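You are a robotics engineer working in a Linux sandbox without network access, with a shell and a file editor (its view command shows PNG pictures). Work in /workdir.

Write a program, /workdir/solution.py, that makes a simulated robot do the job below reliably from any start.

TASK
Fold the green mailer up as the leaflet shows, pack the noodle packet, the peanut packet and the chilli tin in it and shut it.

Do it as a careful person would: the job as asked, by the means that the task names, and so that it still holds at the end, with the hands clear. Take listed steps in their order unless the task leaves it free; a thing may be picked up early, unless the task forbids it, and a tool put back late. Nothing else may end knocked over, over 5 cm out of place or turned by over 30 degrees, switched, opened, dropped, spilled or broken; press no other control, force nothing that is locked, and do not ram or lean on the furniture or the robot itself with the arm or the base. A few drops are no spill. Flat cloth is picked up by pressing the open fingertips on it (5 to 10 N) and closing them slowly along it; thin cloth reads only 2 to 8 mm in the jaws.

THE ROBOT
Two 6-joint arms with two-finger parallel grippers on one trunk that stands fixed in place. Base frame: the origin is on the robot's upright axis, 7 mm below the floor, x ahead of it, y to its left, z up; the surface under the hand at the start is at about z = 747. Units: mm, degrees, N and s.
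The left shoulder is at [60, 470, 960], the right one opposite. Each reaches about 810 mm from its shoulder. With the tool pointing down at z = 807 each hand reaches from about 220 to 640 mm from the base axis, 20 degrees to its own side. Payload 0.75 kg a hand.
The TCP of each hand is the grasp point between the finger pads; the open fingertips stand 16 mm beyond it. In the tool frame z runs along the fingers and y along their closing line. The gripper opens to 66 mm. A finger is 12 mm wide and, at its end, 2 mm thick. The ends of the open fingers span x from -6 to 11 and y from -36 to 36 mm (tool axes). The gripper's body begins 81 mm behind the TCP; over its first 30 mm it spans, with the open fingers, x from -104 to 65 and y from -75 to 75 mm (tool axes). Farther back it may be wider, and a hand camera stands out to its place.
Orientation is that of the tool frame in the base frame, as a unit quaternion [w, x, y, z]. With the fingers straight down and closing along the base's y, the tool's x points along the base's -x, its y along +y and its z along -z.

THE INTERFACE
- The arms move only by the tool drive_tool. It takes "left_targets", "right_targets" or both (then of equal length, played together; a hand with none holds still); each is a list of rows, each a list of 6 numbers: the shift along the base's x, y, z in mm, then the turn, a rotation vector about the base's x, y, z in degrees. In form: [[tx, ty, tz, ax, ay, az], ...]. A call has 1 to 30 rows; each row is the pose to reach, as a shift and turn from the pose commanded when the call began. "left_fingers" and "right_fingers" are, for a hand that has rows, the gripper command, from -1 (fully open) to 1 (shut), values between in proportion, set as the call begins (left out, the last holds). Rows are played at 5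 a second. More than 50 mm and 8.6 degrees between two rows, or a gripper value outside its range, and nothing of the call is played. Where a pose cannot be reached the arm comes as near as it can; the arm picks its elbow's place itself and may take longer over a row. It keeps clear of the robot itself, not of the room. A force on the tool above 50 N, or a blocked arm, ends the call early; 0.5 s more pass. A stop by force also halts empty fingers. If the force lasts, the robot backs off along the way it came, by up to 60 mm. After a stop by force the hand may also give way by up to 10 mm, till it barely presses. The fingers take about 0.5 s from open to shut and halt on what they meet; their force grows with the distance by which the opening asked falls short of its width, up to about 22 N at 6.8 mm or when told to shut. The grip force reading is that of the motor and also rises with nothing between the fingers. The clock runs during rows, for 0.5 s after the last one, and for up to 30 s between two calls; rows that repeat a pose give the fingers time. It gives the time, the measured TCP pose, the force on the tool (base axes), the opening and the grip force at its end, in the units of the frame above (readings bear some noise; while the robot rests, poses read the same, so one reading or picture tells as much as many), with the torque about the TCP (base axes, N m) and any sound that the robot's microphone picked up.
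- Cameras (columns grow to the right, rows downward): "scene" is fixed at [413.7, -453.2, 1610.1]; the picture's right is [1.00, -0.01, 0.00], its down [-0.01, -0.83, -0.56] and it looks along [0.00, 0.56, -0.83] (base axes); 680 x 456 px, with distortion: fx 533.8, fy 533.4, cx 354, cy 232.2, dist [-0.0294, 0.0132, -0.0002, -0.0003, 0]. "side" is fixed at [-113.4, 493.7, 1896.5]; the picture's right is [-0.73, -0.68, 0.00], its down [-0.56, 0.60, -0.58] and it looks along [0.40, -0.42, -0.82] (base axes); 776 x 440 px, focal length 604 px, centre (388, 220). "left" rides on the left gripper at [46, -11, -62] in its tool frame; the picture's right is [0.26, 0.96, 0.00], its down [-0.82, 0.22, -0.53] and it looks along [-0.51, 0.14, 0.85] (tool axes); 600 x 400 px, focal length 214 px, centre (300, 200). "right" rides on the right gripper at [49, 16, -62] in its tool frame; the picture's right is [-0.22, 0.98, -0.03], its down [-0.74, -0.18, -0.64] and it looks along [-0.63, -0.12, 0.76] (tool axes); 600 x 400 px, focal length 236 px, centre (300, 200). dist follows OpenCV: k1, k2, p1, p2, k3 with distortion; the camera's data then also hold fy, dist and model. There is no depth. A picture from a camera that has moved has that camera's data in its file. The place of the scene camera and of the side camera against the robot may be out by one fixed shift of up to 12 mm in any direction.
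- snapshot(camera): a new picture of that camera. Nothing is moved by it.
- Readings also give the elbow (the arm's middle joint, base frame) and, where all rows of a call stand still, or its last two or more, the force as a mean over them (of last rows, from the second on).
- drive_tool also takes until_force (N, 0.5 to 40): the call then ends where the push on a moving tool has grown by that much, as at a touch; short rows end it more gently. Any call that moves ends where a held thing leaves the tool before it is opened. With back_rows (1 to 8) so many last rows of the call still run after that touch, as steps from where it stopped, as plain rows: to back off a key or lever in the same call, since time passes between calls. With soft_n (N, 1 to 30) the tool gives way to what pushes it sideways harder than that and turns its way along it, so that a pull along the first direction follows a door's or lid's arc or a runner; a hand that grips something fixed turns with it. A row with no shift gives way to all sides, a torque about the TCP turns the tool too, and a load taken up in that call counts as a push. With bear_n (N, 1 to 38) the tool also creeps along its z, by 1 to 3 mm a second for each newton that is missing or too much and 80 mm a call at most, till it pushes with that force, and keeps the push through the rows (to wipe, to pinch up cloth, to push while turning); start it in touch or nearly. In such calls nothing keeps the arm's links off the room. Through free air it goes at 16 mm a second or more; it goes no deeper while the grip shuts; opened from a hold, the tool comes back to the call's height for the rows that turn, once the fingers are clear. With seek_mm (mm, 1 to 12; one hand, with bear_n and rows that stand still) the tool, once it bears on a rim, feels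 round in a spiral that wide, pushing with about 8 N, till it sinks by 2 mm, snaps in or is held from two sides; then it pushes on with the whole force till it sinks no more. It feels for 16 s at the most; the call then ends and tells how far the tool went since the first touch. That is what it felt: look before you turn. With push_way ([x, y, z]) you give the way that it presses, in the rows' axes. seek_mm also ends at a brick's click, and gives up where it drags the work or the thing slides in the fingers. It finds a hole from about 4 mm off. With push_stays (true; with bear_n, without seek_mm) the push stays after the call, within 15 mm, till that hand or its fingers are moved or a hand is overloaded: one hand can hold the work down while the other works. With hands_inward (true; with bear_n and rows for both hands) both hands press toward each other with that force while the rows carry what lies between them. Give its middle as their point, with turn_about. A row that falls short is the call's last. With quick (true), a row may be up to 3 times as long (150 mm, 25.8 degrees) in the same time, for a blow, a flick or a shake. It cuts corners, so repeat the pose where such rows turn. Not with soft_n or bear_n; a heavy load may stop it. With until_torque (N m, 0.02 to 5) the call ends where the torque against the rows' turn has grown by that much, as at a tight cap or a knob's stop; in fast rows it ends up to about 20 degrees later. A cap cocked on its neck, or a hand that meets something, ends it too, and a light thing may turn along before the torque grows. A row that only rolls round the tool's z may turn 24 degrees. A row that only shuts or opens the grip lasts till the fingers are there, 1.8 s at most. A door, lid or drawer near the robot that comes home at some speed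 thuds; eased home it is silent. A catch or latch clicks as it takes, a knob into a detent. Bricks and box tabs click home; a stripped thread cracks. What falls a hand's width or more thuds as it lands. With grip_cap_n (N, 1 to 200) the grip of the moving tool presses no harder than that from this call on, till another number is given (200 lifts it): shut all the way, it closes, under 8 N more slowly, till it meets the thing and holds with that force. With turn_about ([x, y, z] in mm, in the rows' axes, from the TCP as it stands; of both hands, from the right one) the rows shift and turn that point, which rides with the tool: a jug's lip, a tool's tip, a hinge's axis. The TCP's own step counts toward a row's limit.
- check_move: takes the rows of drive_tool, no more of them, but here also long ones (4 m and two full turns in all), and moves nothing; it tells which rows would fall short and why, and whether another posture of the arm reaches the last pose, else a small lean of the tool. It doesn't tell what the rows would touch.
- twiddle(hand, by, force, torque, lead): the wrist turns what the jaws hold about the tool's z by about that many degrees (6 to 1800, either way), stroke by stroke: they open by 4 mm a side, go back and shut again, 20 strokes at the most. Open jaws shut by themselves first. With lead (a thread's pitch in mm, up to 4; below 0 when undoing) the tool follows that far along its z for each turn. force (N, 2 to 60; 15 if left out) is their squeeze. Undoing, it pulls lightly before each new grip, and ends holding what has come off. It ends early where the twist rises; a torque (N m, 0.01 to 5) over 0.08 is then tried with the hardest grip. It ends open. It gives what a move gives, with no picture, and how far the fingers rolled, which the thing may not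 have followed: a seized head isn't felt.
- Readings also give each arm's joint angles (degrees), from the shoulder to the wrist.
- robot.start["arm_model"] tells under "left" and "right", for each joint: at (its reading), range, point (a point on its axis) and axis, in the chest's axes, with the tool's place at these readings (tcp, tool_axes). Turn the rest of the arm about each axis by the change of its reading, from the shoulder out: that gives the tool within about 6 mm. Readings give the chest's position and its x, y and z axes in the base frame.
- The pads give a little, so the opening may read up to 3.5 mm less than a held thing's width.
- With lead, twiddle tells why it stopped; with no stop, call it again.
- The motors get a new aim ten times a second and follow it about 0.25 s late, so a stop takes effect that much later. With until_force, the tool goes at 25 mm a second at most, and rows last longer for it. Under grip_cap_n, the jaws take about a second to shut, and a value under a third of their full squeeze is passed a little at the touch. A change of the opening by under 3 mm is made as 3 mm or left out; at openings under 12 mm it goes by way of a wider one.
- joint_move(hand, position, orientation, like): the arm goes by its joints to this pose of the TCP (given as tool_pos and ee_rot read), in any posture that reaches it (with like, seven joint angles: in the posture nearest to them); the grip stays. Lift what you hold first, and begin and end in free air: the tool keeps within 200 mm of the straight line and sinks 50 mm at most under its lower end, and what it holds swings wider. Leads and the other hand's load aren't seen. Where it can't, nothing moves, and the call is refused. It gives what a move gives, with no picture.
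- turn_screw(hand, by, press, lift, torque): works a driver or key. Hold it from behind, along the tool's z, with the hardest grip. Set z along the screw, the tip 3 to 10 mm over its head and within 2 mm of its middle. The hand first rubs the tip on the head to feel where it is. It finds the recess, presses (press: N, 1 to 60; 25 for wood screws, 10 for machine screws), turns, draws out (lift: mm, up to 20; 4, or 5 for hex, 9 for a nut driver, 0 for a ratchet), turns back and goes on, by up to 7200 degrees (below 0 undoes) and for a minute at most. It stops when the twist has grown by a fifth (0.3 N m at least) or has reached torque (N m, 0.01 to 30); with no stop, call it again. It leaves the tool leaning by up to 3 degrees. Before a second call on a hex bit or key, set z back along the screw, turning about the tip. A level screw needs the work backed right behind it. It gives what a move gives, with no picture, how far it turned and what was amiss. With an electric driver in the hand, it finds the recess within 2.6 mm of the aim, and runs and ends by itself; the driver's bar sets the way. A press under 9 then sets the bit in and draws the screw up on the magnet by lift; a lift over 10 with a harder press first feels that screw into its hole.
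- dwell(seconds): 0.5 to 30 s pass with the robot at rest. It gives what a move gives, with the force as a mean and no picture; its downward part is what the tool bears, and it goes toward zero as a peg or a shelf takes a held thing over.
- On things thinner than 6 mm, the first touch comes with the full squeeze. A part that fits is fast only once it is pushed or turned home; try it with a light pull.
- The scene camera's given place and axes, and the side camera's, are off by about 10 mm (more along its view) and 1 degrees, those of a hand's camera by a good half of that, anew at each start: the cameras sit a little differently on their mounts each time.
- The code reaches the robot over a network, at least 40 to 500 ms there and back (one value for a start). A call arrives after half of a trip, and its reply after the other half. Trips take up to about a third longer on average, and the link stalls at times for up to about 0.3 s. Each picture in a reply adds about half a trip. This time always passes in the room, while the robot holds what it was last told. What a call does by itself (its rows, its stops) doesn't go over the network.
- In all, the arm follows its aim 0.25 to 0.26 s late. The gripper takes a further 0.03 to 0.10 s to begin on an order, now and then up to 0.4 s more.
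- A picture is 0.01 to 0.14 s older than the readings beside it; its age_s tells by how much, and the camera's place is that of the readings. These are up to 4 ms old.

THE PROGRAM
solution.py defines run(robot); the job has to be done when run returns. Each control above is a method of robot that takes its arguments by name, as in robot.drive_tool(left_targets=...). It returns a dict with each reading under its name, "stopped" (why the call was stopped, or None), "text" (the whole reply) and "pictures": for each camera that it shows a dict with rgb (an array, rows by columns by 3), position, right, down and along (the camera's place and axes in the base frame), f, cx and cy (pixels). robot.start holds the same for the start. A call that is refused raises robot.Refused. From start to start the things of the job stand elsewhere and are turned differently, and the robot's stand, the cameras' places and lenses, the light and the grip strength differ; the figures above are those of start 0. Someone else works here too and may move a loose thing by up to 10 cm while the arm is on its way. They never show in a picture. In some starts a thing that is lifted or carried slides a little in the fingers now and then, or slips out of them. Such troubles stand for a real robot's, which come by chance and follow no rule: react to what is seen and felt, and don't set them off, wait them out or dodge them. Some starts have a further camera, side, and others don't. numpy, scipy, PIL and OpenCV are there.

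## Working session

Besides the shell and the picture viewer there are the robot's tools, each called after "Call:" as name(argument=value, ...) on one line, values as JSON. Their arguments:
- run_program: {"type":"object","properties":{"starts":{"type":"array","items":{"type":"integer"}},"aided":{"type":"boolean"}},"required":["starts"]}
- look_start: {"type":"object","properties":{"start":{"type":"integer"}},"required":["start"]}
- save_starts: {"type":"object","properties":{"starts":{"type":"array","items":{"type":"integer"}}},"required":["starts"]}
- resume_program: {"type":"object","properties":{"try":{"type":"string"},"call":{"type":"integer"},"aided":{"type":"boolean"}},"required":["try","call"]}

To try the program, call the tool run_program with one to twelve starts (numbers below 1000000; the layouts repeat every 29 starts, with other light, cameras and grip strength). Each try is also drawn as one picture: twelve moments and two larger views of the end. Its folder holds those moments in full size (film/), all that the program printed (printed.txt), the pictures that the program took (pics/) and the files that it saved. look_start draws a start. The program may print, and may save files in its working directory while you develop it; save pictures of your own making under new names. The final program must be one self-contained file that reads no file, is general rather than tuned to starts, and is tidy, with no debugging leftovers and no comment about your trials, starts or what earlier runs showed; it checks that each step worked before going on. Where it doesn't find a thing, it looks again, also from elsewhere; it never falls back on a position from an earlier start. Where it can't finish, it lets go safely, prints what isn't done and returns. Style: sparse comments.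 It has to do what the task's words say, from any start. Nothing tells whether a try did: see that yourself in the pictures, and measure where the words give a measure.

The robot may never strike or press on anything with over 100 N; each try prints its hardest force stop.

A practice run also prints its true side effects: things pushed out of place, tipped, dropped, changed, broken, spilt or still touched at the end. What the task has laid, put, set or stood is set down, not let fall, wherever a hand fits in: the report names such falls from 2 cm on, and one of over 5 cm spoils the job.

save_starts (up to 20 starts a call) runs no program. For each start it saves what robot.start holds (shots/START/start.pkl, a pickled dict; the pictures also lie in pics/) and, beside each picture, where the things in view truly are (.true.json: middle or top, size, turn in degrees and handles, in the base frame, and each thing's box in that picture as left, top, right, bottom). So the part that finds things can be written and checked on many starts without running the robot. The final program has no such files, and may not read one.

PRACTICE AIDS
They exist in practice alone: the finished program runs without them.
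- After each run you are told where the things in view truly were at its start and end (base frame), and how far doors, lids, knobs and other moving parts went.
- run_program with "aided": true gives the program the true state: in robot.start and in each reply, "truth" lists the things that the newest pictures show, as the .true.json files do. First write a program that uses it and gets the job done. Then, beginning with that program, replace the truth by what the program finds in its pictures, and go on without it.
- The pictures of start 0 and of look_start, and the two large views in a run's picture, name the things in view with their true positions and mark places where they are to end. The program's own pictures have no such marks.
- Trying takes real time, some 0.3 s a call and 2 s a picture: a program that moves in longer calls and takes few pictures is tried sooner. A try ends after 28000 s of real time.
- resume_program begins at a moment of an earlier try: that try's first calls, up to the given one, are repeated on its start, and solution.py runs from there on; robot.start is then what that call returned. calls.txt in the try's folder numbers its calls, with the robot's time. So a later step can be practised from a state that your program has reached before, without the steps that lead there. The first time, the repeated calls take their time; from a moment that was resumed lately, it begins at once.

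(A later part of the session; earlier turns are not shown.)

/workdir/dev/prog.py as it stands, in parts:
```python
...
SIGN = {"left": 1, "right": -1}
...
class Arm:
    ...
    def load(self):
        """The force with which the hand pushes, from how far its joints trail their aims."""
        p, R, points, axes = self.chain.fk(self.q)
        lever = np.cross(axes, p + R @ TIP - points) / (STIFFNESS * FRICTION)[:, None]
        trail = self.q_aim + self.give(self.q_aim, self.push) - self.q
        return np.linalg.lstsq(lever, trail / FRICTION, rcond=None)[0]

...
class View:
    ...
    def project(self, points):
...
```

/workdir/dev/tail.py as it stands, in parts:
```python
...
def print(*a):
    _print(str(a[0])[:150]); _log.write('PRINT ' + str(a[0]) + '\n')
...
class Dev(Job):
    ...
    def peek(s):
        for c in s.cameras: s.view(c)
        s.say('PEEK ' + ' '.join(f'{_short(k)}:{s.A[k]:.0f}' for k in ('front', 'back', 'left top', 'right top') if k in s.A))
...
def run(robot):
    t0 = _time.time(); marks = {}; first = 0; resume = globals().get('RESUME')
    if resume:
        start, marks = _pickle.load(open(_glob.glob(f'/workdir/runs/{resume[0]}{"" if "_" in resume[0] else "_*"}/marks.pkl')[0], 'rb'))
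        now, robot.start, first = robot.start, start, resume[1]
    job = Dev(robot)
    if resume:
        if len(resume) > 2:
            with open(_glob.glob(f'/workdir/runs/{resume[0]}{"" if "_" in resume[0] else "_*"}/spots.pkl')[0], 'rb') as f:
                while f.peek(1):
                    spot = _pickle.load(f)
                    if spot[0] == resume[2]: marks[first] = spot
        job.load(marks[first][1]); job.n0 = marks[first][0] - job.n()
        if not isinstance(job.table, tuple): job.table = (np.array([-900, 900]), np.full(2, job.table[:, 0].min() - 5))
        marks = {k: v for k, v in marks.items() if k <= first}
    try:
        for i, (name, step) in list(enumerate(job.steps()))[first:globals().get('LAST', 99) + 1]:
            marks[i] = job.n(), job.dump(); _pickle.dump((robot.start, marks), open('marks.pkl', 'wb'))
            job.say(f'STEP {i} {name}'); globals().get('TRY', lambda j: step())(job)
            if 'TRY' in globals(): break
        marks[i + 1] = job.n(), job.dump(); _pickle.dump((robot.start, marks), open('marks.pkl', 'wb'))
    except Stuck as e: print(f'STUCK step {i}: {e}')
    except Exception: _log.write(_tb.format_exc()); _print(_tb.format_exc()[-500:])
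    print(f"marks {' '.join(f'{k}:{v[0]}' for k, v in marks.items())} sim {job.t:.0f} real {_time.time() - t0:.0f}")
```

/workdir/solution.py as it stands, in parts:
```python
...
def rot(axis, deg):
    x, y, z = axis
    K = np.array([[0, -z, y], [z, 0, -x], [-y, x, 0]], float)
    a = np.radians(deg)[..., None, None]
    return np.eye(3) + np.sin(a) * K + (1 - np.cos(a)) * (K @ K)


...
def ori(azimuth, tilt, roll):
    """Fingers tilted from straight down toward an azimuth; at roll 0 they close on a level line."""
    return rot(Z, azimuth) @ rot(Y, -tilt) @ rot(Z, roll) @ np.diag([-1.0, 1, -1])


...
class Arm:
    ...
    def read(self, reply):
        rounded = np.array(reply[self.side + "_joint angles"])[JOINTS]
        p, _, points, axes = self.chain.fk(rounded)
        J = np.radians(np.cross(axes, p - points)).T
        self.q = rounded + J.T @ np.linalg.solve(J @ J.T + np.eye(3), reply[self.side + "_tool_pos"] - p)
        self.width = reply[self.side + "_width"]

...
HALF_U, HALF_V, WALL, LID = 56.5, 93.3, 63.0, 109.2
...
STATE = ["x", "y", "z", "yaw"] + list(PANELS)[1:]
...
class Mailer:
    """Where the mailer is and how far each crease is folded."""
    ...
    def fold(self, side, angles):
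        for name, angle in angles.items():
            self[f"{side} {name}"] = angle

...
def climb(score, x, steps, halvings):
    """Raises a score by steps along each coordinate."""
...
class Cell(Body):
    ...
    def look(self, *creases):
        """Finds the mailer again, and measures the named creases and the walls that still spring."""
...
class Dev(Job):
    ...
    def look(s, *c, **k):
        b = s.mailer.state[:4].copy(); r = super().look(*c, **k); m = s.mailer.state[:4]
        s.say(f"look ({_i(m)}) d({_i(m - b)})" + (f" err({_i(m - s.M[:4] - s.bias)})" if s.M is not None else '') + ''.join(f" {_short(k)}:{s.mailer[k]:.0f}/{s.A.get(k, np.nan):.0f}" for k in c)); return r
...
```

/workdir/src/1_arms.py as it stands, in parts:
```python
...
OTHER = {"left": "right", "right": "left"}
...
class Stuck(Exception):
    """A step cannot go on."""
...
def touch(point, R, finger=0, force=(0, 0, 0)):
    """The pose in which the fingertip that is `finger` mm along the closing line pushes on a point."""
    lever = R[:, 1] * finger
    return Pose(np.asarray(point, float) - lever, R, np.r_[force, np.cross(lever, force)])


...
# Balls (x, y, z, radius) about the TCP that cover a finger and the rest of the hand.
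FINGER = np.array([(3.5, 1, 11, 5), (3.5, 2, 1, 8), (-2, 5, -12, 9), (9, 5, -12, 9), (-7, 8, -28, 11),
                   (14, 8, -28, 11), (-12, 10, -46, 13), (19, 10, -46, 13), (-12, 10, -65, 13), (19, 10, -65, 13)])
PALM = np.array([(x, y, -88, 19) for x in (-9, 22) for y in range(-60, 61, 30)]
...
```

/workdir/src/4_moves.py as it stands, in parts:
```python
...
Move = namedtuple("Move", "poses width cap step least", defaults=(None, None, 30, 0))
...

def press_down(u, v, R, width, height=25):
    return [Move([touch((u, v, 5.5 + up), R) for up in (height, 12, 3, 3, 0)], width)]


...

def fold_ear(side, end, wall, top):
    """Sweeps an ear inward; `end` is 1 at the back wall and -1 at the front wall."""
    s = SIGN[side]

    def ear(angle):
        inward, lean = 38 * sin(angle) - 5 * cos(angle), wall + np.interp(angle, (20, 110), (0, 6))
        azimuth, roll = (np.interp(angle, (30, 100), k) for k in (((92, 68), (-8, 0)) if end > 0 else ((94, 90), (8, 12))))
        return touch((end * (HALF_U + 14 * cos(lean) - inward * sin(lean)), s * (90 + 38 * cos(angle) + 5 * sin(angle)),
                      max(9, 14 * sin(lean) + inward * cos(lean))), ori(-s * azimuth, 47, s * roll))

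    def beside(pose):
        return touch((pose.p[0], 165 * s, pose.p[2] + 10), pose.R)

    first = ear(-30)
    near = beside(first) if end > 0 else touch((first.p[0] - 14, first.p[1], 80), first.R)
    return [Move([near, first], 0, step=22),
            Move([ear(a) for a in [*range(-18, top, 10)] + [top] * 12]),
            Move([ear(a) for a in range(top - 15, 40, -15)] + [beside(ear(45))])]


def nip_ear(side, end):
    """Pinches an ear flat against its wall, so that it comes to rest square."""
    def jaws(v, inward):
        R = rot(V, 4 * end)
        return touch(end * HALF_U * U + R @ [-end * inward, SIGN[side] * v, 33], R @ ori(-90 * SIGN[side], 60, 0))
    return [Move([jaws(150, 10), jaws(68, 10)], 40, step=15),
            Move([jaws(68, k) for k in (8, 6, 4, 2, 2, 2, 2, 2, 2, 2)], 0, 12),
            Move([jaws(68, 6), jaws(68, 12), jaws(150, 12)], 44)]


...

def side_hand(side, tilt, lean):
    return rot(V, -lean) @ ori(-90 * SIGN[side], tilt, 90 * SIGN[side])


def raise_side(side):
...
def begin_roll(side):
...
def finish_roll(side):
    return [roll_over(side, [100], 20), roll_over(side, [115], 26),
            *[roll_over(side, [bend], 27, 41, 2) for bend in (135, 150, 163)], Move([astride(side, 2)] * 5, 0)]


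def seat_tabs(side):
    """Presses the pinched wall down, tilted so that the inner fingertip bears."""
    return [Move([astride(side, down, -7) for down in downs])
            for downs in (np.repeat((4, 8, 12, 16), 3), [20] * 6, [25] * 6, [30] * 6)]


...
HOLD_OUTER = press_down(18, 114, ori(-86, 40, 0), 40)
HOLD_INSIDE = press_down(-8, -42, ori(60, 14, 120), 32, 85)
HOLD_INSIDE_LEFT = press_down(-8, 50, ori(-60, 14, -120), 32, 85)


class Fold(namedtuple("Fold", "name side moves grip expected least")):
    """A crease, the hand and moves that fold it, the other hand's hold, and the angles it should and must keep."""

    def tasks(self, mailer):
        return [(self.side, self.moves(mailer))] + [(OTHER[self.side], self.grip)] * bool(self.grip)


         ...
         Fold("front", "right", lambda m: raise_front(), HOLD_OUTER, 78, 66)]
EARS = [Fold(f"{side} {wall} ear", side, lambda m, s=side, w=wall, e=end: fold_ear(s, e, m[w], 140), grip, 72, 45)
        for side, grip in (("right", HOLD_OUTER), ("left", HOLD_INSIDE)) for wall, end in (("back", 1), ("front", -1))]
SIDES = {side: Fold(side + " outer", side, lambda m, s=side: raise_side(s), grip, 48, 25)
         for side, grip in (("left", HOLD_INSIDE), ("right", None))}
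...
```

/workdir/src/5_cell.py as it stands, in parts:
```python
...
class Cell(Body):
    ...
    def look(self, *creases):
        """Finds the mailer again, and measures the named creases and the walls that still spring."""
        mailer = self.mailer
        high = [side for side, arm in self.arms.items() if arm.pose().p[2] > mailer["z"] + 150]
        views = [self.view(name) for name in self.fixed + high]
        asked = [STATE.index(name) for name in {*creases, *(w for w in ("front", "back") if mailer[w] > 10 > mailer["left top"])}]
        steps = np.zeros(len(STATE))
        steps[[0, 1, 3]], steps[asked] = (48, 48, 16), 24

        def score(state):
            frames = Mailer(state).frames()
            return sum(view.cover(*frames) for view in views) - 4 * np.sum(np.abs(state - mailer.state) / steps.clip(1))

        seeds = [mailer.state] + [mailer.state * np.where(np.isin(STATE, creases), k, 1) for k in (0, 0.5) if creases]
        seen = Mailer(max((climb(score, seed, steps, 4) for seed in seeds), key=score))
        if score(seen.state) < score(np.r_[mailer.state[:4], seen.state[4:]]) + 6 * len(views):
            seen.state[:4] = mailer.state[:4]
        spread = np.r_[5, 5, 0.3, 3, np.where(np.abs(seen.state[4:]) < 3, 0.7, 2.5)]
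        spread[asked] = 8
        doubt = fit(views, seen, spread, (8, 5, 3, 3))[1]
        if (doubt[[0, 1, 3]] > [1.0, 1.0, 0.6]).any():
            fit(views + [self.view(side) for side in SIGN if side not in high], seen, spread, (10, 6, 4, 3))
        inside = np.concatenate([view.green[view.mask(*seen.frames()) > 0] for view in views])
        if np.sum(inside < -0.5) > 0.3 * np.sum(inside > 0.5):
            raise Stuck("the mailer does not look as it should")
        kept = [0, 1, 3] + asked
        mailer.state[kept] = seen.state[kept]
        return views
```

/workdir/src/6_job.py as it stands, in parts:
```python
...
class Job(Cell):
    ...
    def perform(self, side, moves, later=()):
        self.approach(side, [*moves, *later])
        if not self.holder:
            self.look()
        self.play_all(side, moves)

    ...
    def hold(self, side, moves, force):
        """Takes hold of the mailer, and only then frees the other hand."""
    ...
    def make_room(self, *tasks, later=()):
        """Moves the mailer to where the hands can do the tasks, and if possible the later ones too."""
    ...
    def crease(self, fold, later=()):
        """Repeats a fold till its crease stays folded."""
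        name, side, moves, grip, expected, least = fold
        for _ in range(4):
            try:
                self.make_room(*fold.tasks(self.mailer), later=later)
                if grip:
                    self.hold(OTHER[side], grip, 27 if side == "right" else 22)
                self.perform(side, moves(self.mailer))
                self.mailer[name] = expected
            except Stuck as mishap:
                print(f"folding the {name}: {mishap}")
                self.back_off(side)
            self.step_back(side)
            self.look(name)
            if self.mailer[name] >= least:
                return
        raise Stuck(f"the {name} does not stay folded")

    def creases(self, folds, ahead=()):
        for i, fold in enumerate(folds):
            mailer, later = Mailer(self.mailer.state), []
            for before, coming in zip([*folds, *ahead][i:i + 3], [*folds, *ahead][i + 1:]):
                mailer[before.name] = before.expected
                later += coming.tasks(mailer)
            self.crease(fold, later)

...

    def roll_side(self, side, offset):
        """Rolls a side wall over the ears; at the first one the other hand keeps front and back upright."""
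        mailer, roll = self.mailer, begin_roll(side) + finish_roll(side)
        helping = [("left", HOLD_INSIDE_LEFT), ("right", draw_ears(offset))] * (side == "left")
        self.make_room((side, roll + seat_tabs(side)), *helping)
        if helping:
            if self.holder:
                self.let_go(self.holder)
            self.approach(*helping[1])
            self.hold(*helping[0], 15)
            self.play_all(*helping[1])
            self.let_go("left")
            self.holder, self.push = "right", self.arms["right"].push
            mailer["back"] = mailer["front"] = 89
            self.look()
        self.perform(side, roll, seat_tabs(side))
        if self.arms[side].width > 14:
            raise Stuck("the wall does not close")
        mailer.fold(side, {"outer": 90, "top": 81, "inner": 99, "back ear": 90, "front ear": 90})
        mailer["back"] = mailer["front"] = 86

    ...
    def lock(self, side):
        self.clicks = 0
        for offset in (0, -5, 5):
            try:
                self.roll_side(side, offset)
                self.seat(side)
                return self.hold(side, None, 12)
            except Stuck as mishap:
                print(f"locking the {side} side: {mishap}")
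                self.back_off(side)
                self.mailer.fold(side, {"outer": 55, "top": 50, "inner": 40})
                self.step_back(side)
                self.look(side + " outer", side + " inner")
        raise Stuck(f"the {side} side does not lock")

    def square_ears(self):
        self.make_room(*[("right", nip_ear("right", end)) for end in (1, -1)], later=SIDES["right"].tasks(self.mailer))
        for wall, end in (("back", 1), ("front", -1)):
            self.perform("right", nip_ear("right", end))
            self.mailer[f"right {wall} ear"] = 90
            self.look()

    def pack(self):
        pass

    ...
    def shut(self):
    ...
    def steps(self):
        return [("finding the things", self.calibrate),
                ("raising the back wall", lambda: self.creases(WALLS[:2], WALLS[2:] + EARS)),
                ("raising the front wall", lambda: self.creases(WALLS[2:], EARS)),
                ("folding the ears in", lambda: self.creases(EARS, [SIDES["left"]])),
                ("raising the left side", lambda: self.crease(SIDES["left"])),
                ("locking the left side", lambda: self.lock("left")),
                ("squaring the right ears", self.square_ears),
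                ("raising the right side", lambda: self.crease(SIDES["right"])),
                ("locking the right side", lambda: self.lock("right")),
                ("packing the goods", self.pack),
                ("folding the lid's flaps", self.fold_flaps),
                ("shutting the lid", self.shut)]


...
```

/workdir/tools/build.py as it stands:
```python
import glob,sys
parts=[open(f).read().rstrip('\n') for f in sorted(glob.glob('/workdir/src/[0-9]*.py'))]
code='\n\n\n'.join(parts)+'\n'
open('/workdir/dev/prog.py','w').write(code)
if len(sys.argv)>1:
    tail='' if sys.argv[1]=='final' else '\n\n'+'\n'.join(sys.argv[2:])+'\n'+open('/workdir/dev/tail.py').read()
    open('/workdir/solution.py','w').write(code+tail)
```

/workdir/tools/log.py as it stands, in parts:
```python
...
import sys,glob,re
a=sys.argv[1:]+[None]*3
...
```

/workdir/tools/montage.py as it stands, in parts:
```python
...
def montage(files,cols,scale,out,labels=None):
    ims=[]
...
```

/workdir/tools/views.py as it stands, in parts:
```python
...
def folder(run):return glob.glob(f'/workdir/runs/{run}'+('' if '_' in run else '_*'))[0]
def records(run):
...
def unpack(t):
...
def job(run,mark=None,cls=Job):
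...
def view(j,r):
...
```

```bash
cd /workdir && cat tools/sweep.py && python3 - <<'E'
import re
p='src/4_moves.py';s=open(p).read()
s=s.replace('''def nip_ear(side, end):''','''def nip_ear(side, end, wall):''').replace('''R = rot(V, 4 * end)''','''R = rot(V, (90 - np.clip(wall, 74, 86)) * end)''')
s=s.replace('''HOLD_INSIDE = press_down(-8, -42, ori(60, 14, 120), 32, 85)
HOLD_INSIDE_LEFT = press_down(-8, 50, ori(-60, 14, -120), 32, 85)''','''HOLD_INSIDE = press_down(-8, -36, ori(60, 14, 120), 30, 85)
HOLD_INSIDE_LEFT = press_down(6, 50, side_hand("left", 0, 24), 30, 85)''')
s=s.replace('''SIDES = {''','''NIPS = {side: [Fold(f"{side} {wall} ear", side, lambda m, s=side, w=wall, e=end: nip_ear(s, e, m[w]), grip, 91, 76)
               for wall, end in (("back", 1), ("front", -1))] for side, grip in (("left", HOLD_INSIDE), ("right", None))}
SIDES = {''')
open(p,'w').write(s)
p='src/6_job.py';s=open(p).read()
a=s.index('    def square_ears');b=s.index('    def pack')
s=s[:a]+s[b:]
s=s.replace('''self.creases(EARS, [SIDES["left"]])),
                ("raising the left side", lambda: self.crease(SIDES["left"])),''','''self.creases(EARS, NIPS["left"])),
                ("raising the left side", lambda: self.creases(NIPS["left"] + [SIDES["left"]])),''')
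s=s.replace('''                ("squaring the right ears", self.square_ears),
                ("raising the right side", lambda: self.crease(SIDES["right"])),''','''                ("raising the right side", lambda: self.creases(NIPS["right"] + [SIDES["right"]])),''')
open(p,'w').write(s)
E
python3 tools/build.py dev "RESUME=('106',4)" "LAST=5"; sed -i 's/for offset in (0, -5, 5)/for offset in (0,)/' solution.py
```

```text
import sys;sys.path.insert(0,'/workdir/tools')
from views import *
def hand_balls(pose,w,side='left'):
    f=FINGER+[0,w/2,0,0];h=np.vstack([f,f*[1,-1,1,1],PALM,[46,-11*SIGN[side],-70,25]])
    return pose.p+(h[:,:3]-TIP)@pose.R.T,h[:,3]
NAMES=['f']*16+['palm']*10+['motor']*4+['wrist']*3+['cam']
def gap(pose,w,states,side='left',z=8):
    c,r=hand_balls(pose,w,side);best=(999,)
    for st in states:
        m=Mailer([0,0,0,0])
        for k,v in st.items():m[k]=v
        P=m.cloud();k=P[:,2]>z
        if not k.any():continue
        d=cdist(c,P[k])-r[:,None];i,j=np.unravel_index(d.argmin(),d.shape)
        best=min(best,(round(d.min()),NAMES[i],list(PANELS)[FACE_PANEL[k][j]],*map(int,st.values())))
    return best,'low',round((c[:,2]-r)[16:].min())
if __name__=='__main__':
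    S=[{'back':a} for a in range(40,153,4)]
    for u,v,az,t,w in [(-90,116,-70,38,46),(0,184,-86,20,66),(-34,112,-80,45,44),(-32,120,-80,45,44),(-32,130,-80,45,44),(-32,140,-86,45,44),(-32,140,-86,40,44),(-32,130,-70,42,44),(-58,116,-80,40,52),(-58,112,-80,42,60),(-58,124,-86,38,60),(-50,116,-82,42,60)]:
        print((u,v,az,t,w),*gap(touch((u,v,4),ori(az,t,0)),w,S))
```

Call:
resume_program(try="106_start12", call=209, aided=true)

```text
start 12: the program ran to its end; ended at 495 s after 120 calls; force stops 0; side effects: kit box right front ear is still touched; kit box right back ear is still touched; picture: runs/120_start12/film.png
truly, at the start (base frame, mm): green mailer middle [331.0, -129.0, 747.0], turned -90.0 degrees; noodle packet middle [297.0, 224.0, 764.0], turned 72.0 degrees; green mailer inside top [335.0, -129.0, 749.0], turned -90.0 degrees; peanut packet middle [385.0, 182.0, 763.0], turned -5.0 degrees; chilli tin middle [452.0, 210.0, 763.0], turned -78.0 degrees; green mailer front wall middle [243.0, -129.0, 747.0], turned to 0.0 degrees (shut 90.0, open 0.0); green mailer back wall middle [419.0, -128.0, 747.0], turned to -0.0 degrees (shut 90.0, open 0.0); small goods board middle [379.0, 206.0, 750.0], turned -99.0 degrees; green mailer left outer wall middle [330.0, -4.0, 747.0], turned to -0.0 degrees (shut 90.0, open 0.0); green mailer left front ear middle [244.0, -14.0, 747.0], turned to -0.0 degrees (shut 90.0, open 0.0); green mailer left back ear middle [417.0, -13.0, 747.0], turned to 0.0 degrees (shut 90.0, open 0.0); green mailer left wall top middle [330.0, 31.0, 747.0], turned to 0.0 degrees (shut 90.0, open 0.0); green mailer right outer wall middle [331.0, -254.0, 747.0], turned to -0.0 degrees (shut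 90.0, open 0.0); green mailer right front ear middle [245.0, -244.0, 747.0], turned to -0.0 degrees (shut 90.0, open 0.0); green mailer right back ear middle [418.0, -243.0, 747.0], turned to 0.0 degrees (shut 90.0, open 0.0); green mailer left inner wall middle [330.0, 66.0, 747.0], turned to 0.0 degrees (shut 90.0, open 0.0)
truly, at the end (base frame, mm): green mailer middle [437.0, -33.0, 747.0], turned -104.0 degrees; noodle packet middle [297.0, 224.0, 764.0], turned 72.0 degrees; green mailer inside top [441.0, -34.0, 749.0], turned -104.0 degrees; peanut packet middle [385.0, 182.0, 763.0], turned -5.0 degrees; chilli tin middle [452.0, 210.0, 763.0], turned -78.0 degrees; green mailer right front ear middle [377.0, -124.0, 779.0], turned to 60.4 degrees (shut 90.0, open 0.0); green mailer right back ear middle [449.0, -137.0, 780.0], turned to 70.1 degrees (shut 90.0, open 0.0); green mailer right outer wall middle [407.0, -155.0, 748.0], turned to 0.8 degrees (shut 90.0, open 0.0); green mailer front wall middle [380.0, -19.0, 779.0], turned to 85.8 degrees (shut 90.0, open 0.0); green mailer right lid wing middle [477.0, -151.0, 865.0], turned to 3.8 degrees (shut 90.0, open 0.0); green mailer back wall middle [495.0, -47.0, 779.0], turned to 84.1 degrees (shut 90.0, open 0.0); green mailer right wall top middle [399.0, -189.0, 748.0], turned to -0.0 degrees (shut 90.0, open 0.0); green mailer lid middle [504.0, -50.0, 865.0], turned to -0.3 degrees (shut 90.0, open 0.0); green mailer right inner wall middle [391.0, -222.0, 749.0], turned to -0.0 degrees (shut 90.0, open 0.0); green mailer left front ear middle [426.0, 64.0, 779.0], turned to 86.7 degrees (shut 90.0, open 0.0); green mailer left back ear middle [493.0, 50.0, 780.0], turned to 80.5 degrees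 (shut 90.0, open 0.0)
truly, parts that move: green mailer front wall turns from 90 (shut) to 0 (open) degrees: 0 at the start, -0.2 to 141.7 on the way, 85.8 at the end; green mailer back wall turns from 90 (shut) to 0 (open) degrees: -0 at the start, -0 to 92.4 on the way, 84.1 at the end; green mailer left outer wall turns from 90 (shut) to 0 (open) degrees: -0 at the start, -0.1 to 92.4 on the way, 50.6 at the end; green mailer left front ear turns from 90 (shut) to 0 (open) degrees: -0 at the start, -25.7 to 172 on the way, 86.7 at the end; green mailer left back ear turns from 90 (shut) to 0 (open) degrees: 0 at the start, -32.6 to 136.3 on the way, 80.5 at the end; green mailer left wall top turns from 90 (shut) to 0 (open) degrees: 0 at the start, 0 to 70.2 on the way, 38.8 at the end; green mailer right outer wall turns from 90 (shut) to 0 (open) degrees: -0 at the start, -0 to 1.4 on the way, 0.8 at the end; green mailer right front ear turns from 90 (shut) to 0 (open) degrees: -0 at the start, -10.9 to 133.3 on the way, 60.4 at the end
locking the left side: the tabs did not click
STUCK step 5: the left side does not lock
marks 0:0 1:48 2:97 3:150 4:209 5:255 sim 495 real 251
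```

```bash
cd /workdir && python3 tools/log.py 120 0 9999 1 | cut -c1-130| tail -64
```

```text
120_start12 209 STEP 4 raising the left side
209 CREASE left back ear
213 l(56,68,38) e(0,0,3) L(2,-4,-1) w40 M=375,-182,747,1,0 Lbe=104
214 l(68,71,35) e(4,3,2) L(2,-4,-2) w0 M=375,-189,747,0,0 back=77 Lbe=85
215 l(55,150,33) e(1,0,-2) L(0,0,2) w44 Lbe=75
220 look (380,-188,748,0) d(5,-23,0,-2) Lbe:89/75
220 CREASE left front ear
234 l(-52,70,36) e(4,2,2) L(0,-2,1) w40 front=70 Lfe=124
235 l(-63,69,33) e(0,1,1) L(-1,3,-0) w6 front=75 Lfe=172
236 l(-53,149,35) e(1,-1,0) L(-4,9,5) w44 front=73 Lfe=87
242 look (380,-189,748,0) Lfe:93/87
242 CREASE left outer
248 l(-6,177,65) e(-6,-6,1) L(-3,3,5) w38 Louter=24 Ltop=11 Linner=10
249 l(3,60,120) e(5,3,2) L(2,-5,-2) w46 back=73 Louter=92 Lfe=97 Lbe=97
250 l(-3,192,92) e(-1,0,-1) L(-4,6,4) w46 Louter=46 Lbe=75 Ltop=1 Linner=1
252 go2 l(-267,112,292) e(-2,0,0) L(0,0,-0) w46 Lfe=87
255 look (380,-189,748,0) err(1,-2,0,0) Louter:46/46
255 STEP 5 locking the left side
255 PLACE (458,-45,748,-21)
260 r(-51,-126,70) e(0,-1,-0) L(-1,0,1) w0 M=392,-96,747,-12,0
265 r(-71,-163,70) e(1,-2,-0) L(-2,-1,3) w0 M=419,-37,747,-23,0 back=70
270 r(-34,-118,71) e(0,1,1) L(0,1,-1) w0 M=434,-48,747,-14,0
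276 r(-45,-224,70) e(0,-1,0) L(0,0,0) w0 M=440,-36,747,-16,0
282 go1 l(7,51,92) e(1,1,2) L(-2,1,1) w46 Louter=38
285 l(6,50,7) e(0,0,1) L(0,0,-1) w30 Lfe=84
289 r(-8,-55,60) e(-12,3,-2) L(5,6,-26) w65 back=79 Rbe=84
290 r(-7,-55,59) e(-11,3,-1) L(6,8,-29) w52 front=79 back=83 Louter=35 Lfe=81
291 r(-5,-55,58) e(-9,3,-0) L(5,7,-30) w41 front=86 Louter=31 Lfe=77
292 r(-5,-54,58) e(-9,4,-0) L(4,4,-31) w34 front=89 Louter=16 Lfe=75 Rbe=75
294 r(-5,-55,58) e(-6,3,-0) L(2,0,-24) w40 front=86 Louter=26
303 l(3,163,82) e(0,0,-1) L(-1,0,-0) w30 back=80 Louter=57 Lbe=80
304 l(10,102,84) e(3,5,1) L(3,-3,-3) w66 Louter=90 Lfe=90 Lbe=90 Ltop=10 Linner=8
305 l(12,74,57) e(5,5,5) L(1,-2,-2) w66 Ltop=47 Linner=25
306 l(11,71,48) e(4,1,6) L(1,-1,-2) w63 Lbe=92 Ltop=60 Rbe=73 Linner=32
307 l(9,72,43) e(3,0,6) L(0,0,-1) w56 Ltop=67 Linner=42
308 l(3,77,27) e(-1,1,-4) L(-1,0,-0) w40 Louter=88 Lbe=89 Ltop=70 Linner=72
309 l(2,81,25) e(0,1,-1) L(0,0,-2) w30 Linner=85
310 l(2,85,24) e(1,1,-0) L(-1,0,-1) w21 Ltop=67 Linner=98
311 l(-4,92,24) e(-1,1,-3) L(0,0,-0) w8 M=437,-33,748,-14,0 Rfe=59 Rbe=70 Linner=112
312 l(-3,92,23) e(0,2,-4) L(-3,1,-12) w9 back=82 Louter=90
315 l(-7,93,9) e(-4,2,-18) L(-11,6,-16) w9 Ltop=69
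317 l(-6,92,9) e(1,0,1) L(-1,1,-0) w26 Ltop=64 Linner=108
320 l(-4,91,84) e(-1,0,-2) L(-5,3,3) w26 Louter=54 Lfe=87 Lbe=81 Ltop=39 Linner=67
321 l(-4,91,85) e(-1,1,-1) L(1,-1,-1) w0 Louter=51
323 PRINT locking the left side: the tabs did not click
325 r(-5,-56,57) e(-1,1,-0) L(1,1,-16) w40 back=84
329 look (442,-33,748,-14) Louter:45/51 Linner:57/66
329 PRINT STUCK step 5: the left side does not lock
329 PRINT marks 0:0 1:48 2:97 3:150 4:209 5:255 sim 495 real 251
```

```bash
cd /workdir && python3 tools/log.py 120 277 302 2 | cut -c1-100; cat > /tmp/v.py <<'E'
import sys;sys.path.insert(0,'/workdir/tools')
from views import *
j=job(sys.argv[1]);N=[int(a) for a in sys.argv[2:]];rs=[r for r in records(sys.argv[1]) if r['n'] in N]
out=[]
for r in rs:
    v=view(j,r);im=cv2.imdecode(r['data']['rgb'],1)[...,::-1]
    if r['name'] not in SIGN:
        c=v.project(j.mailer.state[:3]+50*Z).astype(int);k=125 if r['name']=='scene' else 100
        im=cv2.resize(cv2.copyMakeBorder(im,*[200]*4,0)[c[1]+200-k*3//4:c[1]+200+k*3//4,c[0]+200-k:c[0]+200+k],(600,450),interpolation=cv2.INTER_CUBIC)
    out.append(im.copy())
montage(out,2,1,'/workdir/view/a.png',[f"{r['n']} {r['name']}" for r in rs])
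E
cp /tmp/v.py tools/zoom.py; python3 tools/zoom.py 120 297 298 299
```

```text
120_start12 279 look (444,-35,748,-16) d(2,-2,0,1)
281 go2 r(4,-109,88) e(0,1,0) L(-2,-5,2) w0
282 go1 l(7,51,92) e(1,1,2) L(-2,1,1) w46 Louter=38
284 look (444,-34,748,-16)
285 l(6,50,7) e(0,0,1) L(0,0,-1) w30 Lfe=84
286 l(5,51,4) e(-1,1,-3) L(-2,1,-13) w31
288 look (444,-35,748,-16)
289 r(-8,-55,60) e(-12,3,-2) L(5,6,-26) w65 back=79 Rbe=84
290 r(-7,-55,59) e(-11,3,-1) L(6,8,-29) w52 front=79 back=83 Louter=35 Lfe=81
291 r(-5,-55,58) e(-9,3,-0) L(5,7,-30) w41 front=86 Louter=31 Lfe=77
292 r(-5,-54,58) e(-9,4,-0) L(4,4,-31) w34 front=89 Louter=16 Lfe=75 Rbe=75
293 r(-5,-54,57) e(-9,4,-1) L(3,2,-13) w34
294 r(-5,-55,58) e(-6,3,-0) L(2,0,-24) w40 front=86 Louter=26
295 l(6,51,4) e(0,0,0) L(0,0,-3) w30
296 l(7,50,30) e(1,-1,1) L(-2,2,1) w30
298 look (444,-35,748,-16)
302 go4 l(1,241,69) e(0,-1,0) L(0,0,-0) w30
```

View /workdir/view/a.png

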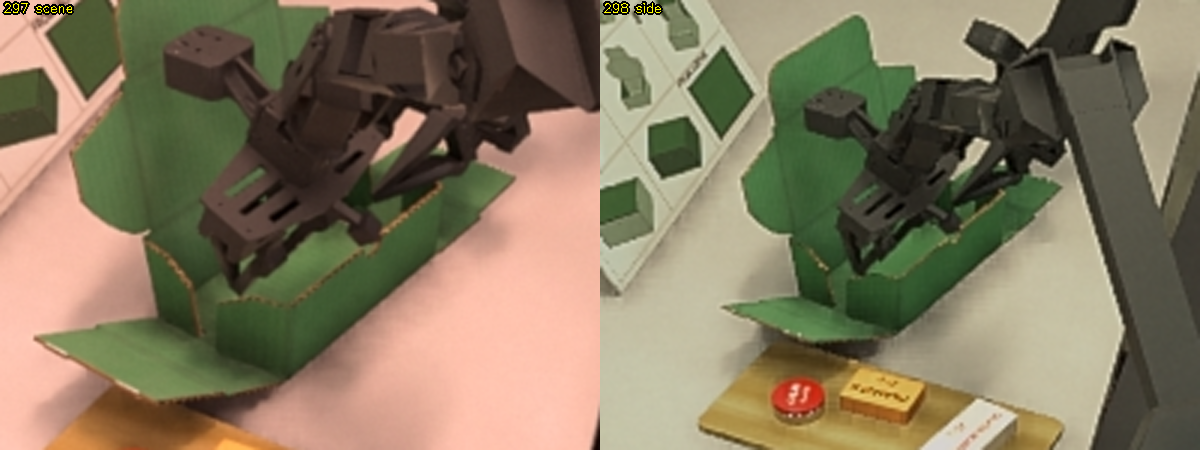

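```bash
cd /workdir && cat > tools/series.py <<'E'
import sys;sys.path.insert(0,'/workdir/tools')
from views import *
def spots(run):
    with open(folder(run)+'/spots.pkl','rb') as f:
        while f.peek(1):yield pickle.load(f)
if __name__=='__main__':
  for k in sys.argv[2:]:
    last=None;o=[]
    for run in sys.argv[1].split(','):
        for n,d in spots(run):
            A=unpack(d[0]['A']);v=A.get(k)
            if v is not None and(last is None or abs(v-last)>=0.5):o.append(f"{n}/{d[0]['t'][1]:.0f}s:{v:.0f}");last=v
    print(k,' '.join(o[-32:]))
E
python3 tools/series.py 120 'left outer' 'left front ear' front back; python3 tools/series.py 106 front back 'right front ear'
```

```text
left outer 209/316s:0 245/372s:2 246/373s:0 248/380s:24 249/384s:92 250/387s:46 282/435s:38 290/443s:35 291/444s:31 292/445s:16 294/448s:26 303/459s:57 304/460s:90 307/466s:90 308/468s:88 309/469s:89 310/470s:89 311/472s:90 317/483s:90 320/485s:54 321/486s:51 322/490s:50 323/491s:51
left front ear 209/316s:72 234/351s:124 235/354s:172 236/356s:87 249/384s:97 252/392s:87 260/405s:86 285/437s:84 286/438s:82 290/443s:81 291/444s:77 292/445s:75 294/448s:76 302/456s:76 304/460s:90 307/466s:90 320/485s:87
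front 209/316s:74 234/351s:70 235/354s:75 236/356s:73 289/441s:72 290/443s:79 291/444s:86 292/445s:89 294/448s:86 312/475s:87 320/485s:88 322/490s:87 325/493s:86
back 209/316s:72 213/325s:71 214/328s:77 249/384s:73 260/405s:71 265/412s:70 289/441s:79 290/443s:83 292/445s:81 303/459s:80 307/466s:80 311/472s:81 312/475s:82 324/492s:83 325/493s:84Traceback (most recent call last):
  File "/workdir/tools/series.py", line 10, in <module>
    for n,d in spots(run):
               ~~~~~^^^^^
  File "/workdir/tools/series.py", line 4, in spots
    with open(folder(run)+'/spots.pkl','rb') as f:
         ~~~~^^^^^^^^^^^^^^^^^^^^^^^^^^^^^^^
FileNotFoundError: [Errno 2] No such file or directory: '/workdir/runs/106_start12/spots.pkl'
```

```bash
cd /workdir && cp -r src /tmp/src_draw && python3 - <<'E'
import re
p='src/1_arms.py';s=open(p).read()
s=s.replace('''(-7, 8, -28, 11),
                   (14, 8, -28, 11), (-12, 10, -46, 13), (19, 10, -46, 13), (-12, 10, -65, 13), (19, 10, -65, 13)])''','''(-6, 10, -28, 12),
                   (13, 10, -28, 12), (-9, 15, -46, 16), (16, 15, -46, 16), (-7, 20, -65, 18), (14, 20, -65, 18)])''')
open(p,'w').write(s)
p='src/4_moves.py';s=open(p).read()
a=s.index('def nip_ear');b=s.index('def side_hand')
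s=s[:a]+'''def nip_ear(side, end, wall):
    """Pinches an ear flat against its wall, so that it comes to rest square, and sets that wall upright."""
    def jaws(v, inward, angle=np.clip(wall, 72, 88)):
        R = rot(V, (90 - angle) * end)
        return touch(end * HALF_U * U + R @ [-end * inward, SIGN[side] * v, 45], R @ ori(-90 * SIGN[side], 72, 0))
    return [Move([jaws(150, 6), jaws(74, 6)], 40, step=15),
            Move([jaws(74, k) for k in (5, 4, 3, 2, 2, 2, 2, 2)] + [jaws(74, 2, 88)] * 3, 0, 14, least=4),
            Move([jaws(74, 5, 86), jaws(74, 9, 84), jaws(150, 9, 84)], 48)]


def pinch_ears():
    """Pinches the ends of both right ears and pulls them down, which keeps the front and back walls upright."""
    def jaws(z):
        return touch((9, -90, z), rot(V, -28) @ ori(90, 0, 90))
    return [Move([jaws(85), jaws(25), jaws(14)], 36), Move([jaws(14)] * 6 + [jaws(10), jaws(5)], 0, least=0.8)]


'''+s[b:]
a=s.index('HOLD_INSIDE = ');b=s.index('\n\nclass Fold')
s=s[:a]+'HOLD_EARS = pinch_ears()\n'+s[b:]
a=s.index('EARS = [Fold');b=s.index('WINGS = ')
s=s[:a]+'''EARS = [Fold(f"{side} {wall} ear", side, lambda m, f=moves, s=side, w=wall, e=end: f(s, e, m[w]), grip, *angles)
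        for side, grip in (("right", HOLD_OUTER), ("left", HOLD_EARS))
        for moves, *angles in ((fold_ear, 72, 45), (nip_ear, 90, None)) for wall, end in (("back", 1), ("front", -1))]
SIDES = {side: Fold(side + " outer", side, lambda m, s=side: raise_side(s), grip, 48, 25)
         for side, grip in (("left", HOLD_EARS), ("right", None))}
'''+s[b:]
s=s.replace('def fold_ear(side, end, wall, top):','def fold_ear(side, end, wall, top=140):')
s=s.replace('''def press_down(u, v, R, width, height=25):
    return [Move([touch((u, v, 5.5 + up), R) for up in (height, 12, 3, 3, 0)], width)]''','''def press_down(u, v, R, width):
    return [Move([touch((u, v, 5.5 + up), R) for up in (25, 12, 3, 3, 0)], width)]''')
open(p,'w').write(s)
p='src/6_job.py';s=open(p).read()
a=s.index('    def roll_side');b=s.index('    def seat')
s=s[:a]+'''    def roll_side(self, side):
        """Rolls a side wall over the ears and pinches it shut."""
        mailer, roll, grip = self.mailer, begin_roll(side) + finish_roll(side), SIDES[side].grip
        self.make_room((side, roll + seat_tabs(side)), *[(OTHER[side], grip)] * bool(grip))
        if grip:
            self.hold(OTHER[side], grip, 22)
        self.perform(side, roll, seat_tabs(side))
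        if self.arms[side].width > 14:
            raise Stuck("the wall does not close")
        mailer.fold(side, {"outer": 90, "top": 81, "inner": 99, "back ear": 90, "front ear": 90})
        mailer["back"] = mailer["front"] = 86

'''+s[b:]
s=s.replace('for offset in (0, -5, 5):','for attempt in range(3):').replace('self.roll_side(side, offset)','self.roll_side(side)')
s=s.replace('''                self.mailer[name] = expected
''','''                self.mailer[name] = expected
                if least is None:
                    return self.look()
''').replace('if self.mailer[name] >= least:','if least is not None and self.mailer[name] >= least:')
s=s.replace('self.creases(EARS, NIPS["left"])','self.creases(EARS, [SIDES["left"]])').replace('self.creases(NIPS["left"] + [SIDES["left"]])','self.crease(SIDES["left"])').replace('self.creases(NIPS["right"] + [SIDES["right"]])','self.crease(SIDES["right"])')
open(p,'w').write(s)
E
python3 tools/build.py dev "RESUME=('106',3)" "LAST=7"; sed -i 's/for attempt in range(3)/for attempt in range(1)/' solution.py
```

```text
(no output)
```

Call:
resume_program(try="106_start12", call=150, aided=true)

```text
start 12: the program ran to its end; ended at 452 s after 162 calls; force stops 1, the hardest at 55 N; side effects: kit box right front ear is still touched; kit box left inner is still touched; picture: runs/121_start12/film.png
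truly, at the start (base frame, mm): green mailer middle [331.0, -129.0, 747.0], turned -90.0 degrees; noodle packet middle [297.0, 224.0, 764.0], turned 72.0 degrees; green mailer inside top [335.0, -129.0, 749.0], turned -90.0 degrees; peanut packet middle [385.0, 182.0, 763.0], turned -5.0 degrees; chilli tin middle [452.0, 210.0, 763.0], turned -78.0 degrees; green mailer front wall middle [243.0, -129.0, 747.0], turned to 0.0 degrees (shut 90.0, open 0.0); green mailer back wall middle [419.0, -128.0, 747.0], turned to -0.0 degrees (shut 90.0, open 0.0); small goods board middle [379.0, 206.0, 750.0], turned -99.0 degrees; green mailer left outer wall middle [330.0, -4.0, 747.0], turned to -0.0 degrees (shut 90.0, open 0.0); green mailer left front ear middle [244.0, -14.0, 747.0], turned to -0.0 degrees (shut 90.0, open 0.0); green mailer left back ear middle [417.0, -13.0, 747.0], turned to 0.0 degrees (shut 90.0, open 0.0); green mailer left wall top middle [330.0, 31.0, 747.0], turned to 0.0 degrees (shut 90.0, open 0.0); green mailer right outer wall middle [331.0, -254.0, 747.0], turned to -0.0 degrees (shut 90.0, open 0.0); green mailer right front ear middle [245.0, -244.0, 747.0], turned to -0.0 degrees (shut 90.0, open 0.0); green mailer right back ear middle [418.0, -243.0, 747.0], turned to 0.0 degrees (shut 90.0, open 0.0); green mailer left inner wall middle [330.0, 66.0, 747.0], turned to 0.0 degrees (shut 90.0, open 0.0)
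truly, at the end (base frame, mm): green mailer middle [343.0, -171.0, 792.0], turned -54.0 degrees; noodle packet middle [301.0, 234.0, 764.0], turned 72.0 degrees; green mailer inside top [346.0, -168.0, 792.0], turned -54.0 degrees; peanut packet middle [389.0, 193.0, 763.0], turned -5.0 degrees; chilli tin middle [456.0, 222.0, 763.0], turned -78.0 degrees; green mailer right front ear middle [374.0, -263.0, 858.0], turned to 70.8 degrees (shut 90.0, open 0.0); green mailer right outer wall middle [417.0, -271.0, 802.0], turned to 0.0 degrees (shut 90.0, open 0.0); green mailer right wall top middle [437.0, -299.0, 805.0], turned to 0.1 degrees (shut 90.0, open 0.0); green mailer right inner wall middle [458.0, -327.0, 808.0], turned to 0.0 degrees (shut 90.0, open 0.0); green mailer right back ear middle [473.0, -199.0, 780.0], turned to -68.7 degrees (shut 90.0, open 0.0); green mailer front wall middle [297.0, -199.0, 849.0], turned to 58.0 degrees (shut 90.0, open 0.0); green mailer right lid wing middle [508.0, -173.0, 861.0], turned to 3.7 degrees (shut 90.0, open 0.0); green mailer back wall middle [401.0, -128.0, 789.0], turned to 72.6 degrees (shut 90.0, open 0.0); green mailer lid middle [447.0, -88.0, 851.0], turned to 0.2 degrees (shut 90.0, open 0.0); green mailer left front ear middle [226.0, -109.0, 838.0], turned to -10.1 degrees (shut 90.0, open 0.0); green mailer tuck flap middle [490.0, -50.0, 910.0], turned to 0.1 degrees (shut 90.0, open 0.0)
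truly, parts that move: green mailer front wall turns from 90 (shut) to 0 (open) degrees: 0 at the start, -0.2 to 141.7 on the way, 58 at the end; green mailer back wall turns from 90 (shut) to 0 (open) degrees: -0 at the start, -0 to 92.4 on the way, 72.6 at the end; green mailer left outer wall turns from 90 (shut) to 0 (open) degrees: -0 at the start, -0.1 to 2.2 on the way, 0.1 at the end; green mailer left front ear turns from 90 (shut) to 0 (open) degrees: -0 at the start, -25.7 to 1.1 on the way, -10.1 at the end; green mailer left back ear turns from 90 (shut) to 0 (open) degrees: 0 at the start, -32.6 to 0 on the way, -13.3 at the end; green mailer left wall top turns from 90 (shut) to 0 (open) degrees: 0 at the start, 0 to 0.9 on the way, -0 at the end; green mailer right outer wall turns from 90 (shut) to 0 (open) degrees: -0 at the start, -0.3 to 0.5 on the way, 0 at the end; green mailer right front ear turns from 90 (shut) to 0 (open) degrees: -0 at the start, -10.9 to 172 on the way, 70.8 at the end
folding the right front ear: the right arm refused a move: it found no way there; nothing moved
folding the left back ear: the right arm has no free way
folding the left back ear: stopped in row 12 (right hand): the force on the tool passed its limit at 55 N (the readings are from after the stop); the 
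folding the left back ear: the card slipped off the fingertip
folding the left back ear: the right hand does not reach [ 451. -220.  833.]
STUCK step 3: the left back ear does not stay folded
marks 0:0 1:48 2:97 3:150 sim 451 real 348
```

```bash
cd /workdir && python3 tools/log.py 121 0 9999 1 | cut -c1-130| tail -84
```

```text
121_start12 150 STEP 3 folding the ears in
150 CREASE right back ear
153 r(84,-122,9) e(1,-2,0) L(-1,0,1) w0 M=365,-147,747,3,0
154 r(33,-69,18) e(2,-5,-1) L(-1,2,-1) w0 M=336,-80,750,-20,1 Rbe=-56 noodle packet=301,234,764,72,0 peanut packet=389,193,763,-5,
155 r(37,-165,30) e(0,0,1) L(-2,-1,-1) w0 M=338,-81,748,-20,0 Rbe=-29
159 look (342,-80,748,-20) d(-32,78,0,-23) Rbe:129/-29
159 CREASE right front ear
159 PLACE (362,-167,748,1)
163 go2 l(18,115,32) e(0,1,1) L(-1,1,3) w40 small goods board=384,217,750,-98,0
171 PRINT folding the right front ear: the right arm refused a move: it found no way there; nothing moved
183 look (342,-80,748,-20) Rfe:-0/-1
183 PLACE (366,-169,748,4)
188 l(-11,197,69) e(-1,0,-1) L(0,0,-0) w0 M=315,-87,747,-5,0
192 go1 l(-25,524,213) e(0,-1,1) L(2,0,-3) w0 Rbe=-23
194 r(20,-223,69) e(-2,2,-1) L(0,-2,-1) w0 M=339,-87,748,10,0
213 r(-83,-120,10) e(-1,0,0) L(3,1,2) w0 Rfe=7
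214 r(-27,-65,17) e(2,-1,1) L(-4,-2,1) w0 front=74 Rfe=133
215 r(-36,-165,28) e(-1,0,1) L(-2,-1,2) w0 Rfe=73
219 look (343,-85,748,10) Rfe:72/73
219 CREASE right back ear
219 PLACE (381,-171,748,5)
232 r(65,-79,46) e(3,-5,1) L(0,2,-2) w40 M=339,-87,751,10,2 Louter=2 Rbe=-127
233 r(62,-81,46) e(6,-7,1) L(-3,1,-0) w11 back=90 Rbe=-140
234 r(53,-150,45) e(0,0,-1) L(-2,-1,2) w48 M=339,-87,748,10,0 Louter=0 Rbe=-82
238 CREASE right front ear
238 PLACE (370,-157,748,2)
255 go4 r(-62,-150,45) e(1,0,0) L(1,1,2) w48 back=83
256 r(-62,-75,44) e(1,-1,-1) L(0,1,1) w40 Rfe=123
257 r(-57,-74,44) e(-1,0,-1) L(1,1,-1) w4 front=88 Rfe=172
258 r(-53,-149,45) e(0,1,-0) L(0,0,-1) w48 Rfe=94
262 CREASE left back ear
262 PLACE (380,-163,748,5)
264 PRINT folding the left back ear: the right arm has no free way
268 go3 l(-222,93,274) e(0,0,0) L(0,1,-0) w66 front=76 Rbe=-77
271 look (344,-86,748,10) Lbe:-13/-13
271 PLACE (414,-174,748,16)
276 !  stopped in row 12 (right hand): the force on the tool passed its limit at 55 N (the readings are from after the stop); the 
276 PRINT folding the left back ear: stopped in row 12 (right hand): the force on the tool passed its limit at 55 N (the readings 
277 ? stops so far: 1, the hardest at 55 N
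278 ? stops so far: 1, the hardest at 55 N
281 look (350,-87,748,13) d(6,-1,0,3) Lbe:-13/-13
281 PLACE (421,-176,748,18)
282 ? stops so far: 1, the hardest at 55 N
283 ? stops so far: 1, the hardest at 55 N
284 ? stops so far: 1, the hardest at 55 N M=379,-167,748,21,0
288 ? stops so far: 1, the hardest at 55 N Rbe=-75
293 ? stops so far: 1, the hardest at 55 N
294 ? stops so far: 1, the hardest at 55 N front=84 Rfe=90
294 PRINT folding the left back ear: the card slipped off the fingertip
295 ? stops so far: 1, the hardest at 55 N
296 ? stops so far: 1, the hardest at 55 N
299 look (383,-166,748,21) Lbe:-10/-13
300 ? stops so far: 1, the hardest at 55 N M=377,-166,754,20,5 front=80 Rfe=87
301 ? stops so far: 1, the hardest at 55 N M=380,-162,759,21,8 front=75 Rfe=85 Rbe=-71
302 ? stops so far: 1, the hardest at 55 N M=284,-47,810,32,26 front=50 back=73 Rfe=88 Rbe=-68
303 ? stops so far: 1, the hardest at 55 N M=343,-170,792,36,27 front=58 Rfe=71
306 look (379,-166,748,48) d(-4,0,0,27) err(32,4,-45,11)
306 PRINT folding the left back ear: the right hand does not reach [ 451. -220.  833.]
307 ? stops so far: 1, the hardest at 55 N
308 ? stops so far: 1, the hardest at 55 N
312 look (377,-159,748,47) d(-2,7,0,-0) err(30,11,-45,11) Lbe:-9/-13
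312 PRINT STUCK step 3: the left back ear does not stay folded
312 PRINT marks 0:0 1:48 2:97 3:150 sim 451 real 348
```

```bash
cd /workdir && python3 - <<'E'
p='dev/tail.py';s=open(p).read()
s=s.replace("|heard|","|heard|stops so far|")
s=s.replace("        marks = {k: v for k, v in marks.items() if k <= first}","        if 'push' not in job.__dict__ and job.holder: job.push = job.arms[job.holder].push\n        marks = {k: v for k, v in marks.items() if k <= first}")
open(p,'w').write(s)
p='src/5_cell.py';s=open(p).read()
s=s.replace('''        seeds = [mailer.state] + [mailer.state * np.where(np.isin(STATE, creases), k, 1) for k in (0, 0.5) if creases]
        seen = Mailer(max((climb(score, seed, steps, 4) for seed in seeds), key=score))
''','''        first = np.r_[climb(score, mailer.state, steps, 4)[:4], mailer.state[4:]] if creases else mailer.state
        seeds = [first] + [first * np.where(np.isin(STATE, creases), k, 1) for k in (0, 0.5) if creases]
        seen = Mailer(max((climb(score, seed, steps, 4) for seed in seeds), key=score))
''')
open(p,'w').write(s)
E
python3 tools/log.py 121 271 277 2 | cut -c1-150
python3 tools/build.py dev "RESUME=('106',3)" "LAST=7"; sed -i 's/for attempt in range(3)/for attempt in range(1)/; s/for _ in range(4):\n            try/XX/' solution.py
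```

```text
121_start12 271 look (344,-86,748,10) Lbe:-13/-13
271 PLACE (414,-174,748,16)
275 go4 r(-72,-128,70) e(1,-1,-0) L(-6,-4,6) w48
276 !  stopped in row 12 (right hand): the force on the tool passed its limit at 55 N (the readings are from after the stop); the commanded pose is no
276 r(-55,-128,2) e(0,0,0) L(0,0,0) w0
276 PRINT folding the left back ear: stopped in row 12 (right hand): the force on the tool passed its limit at 55 N (the readings are from after the s
277 ? stops so far: 1, the hardest at 55 N
277 l(-259,97,309) e(1,1,2) L(1,6,0) w66
```

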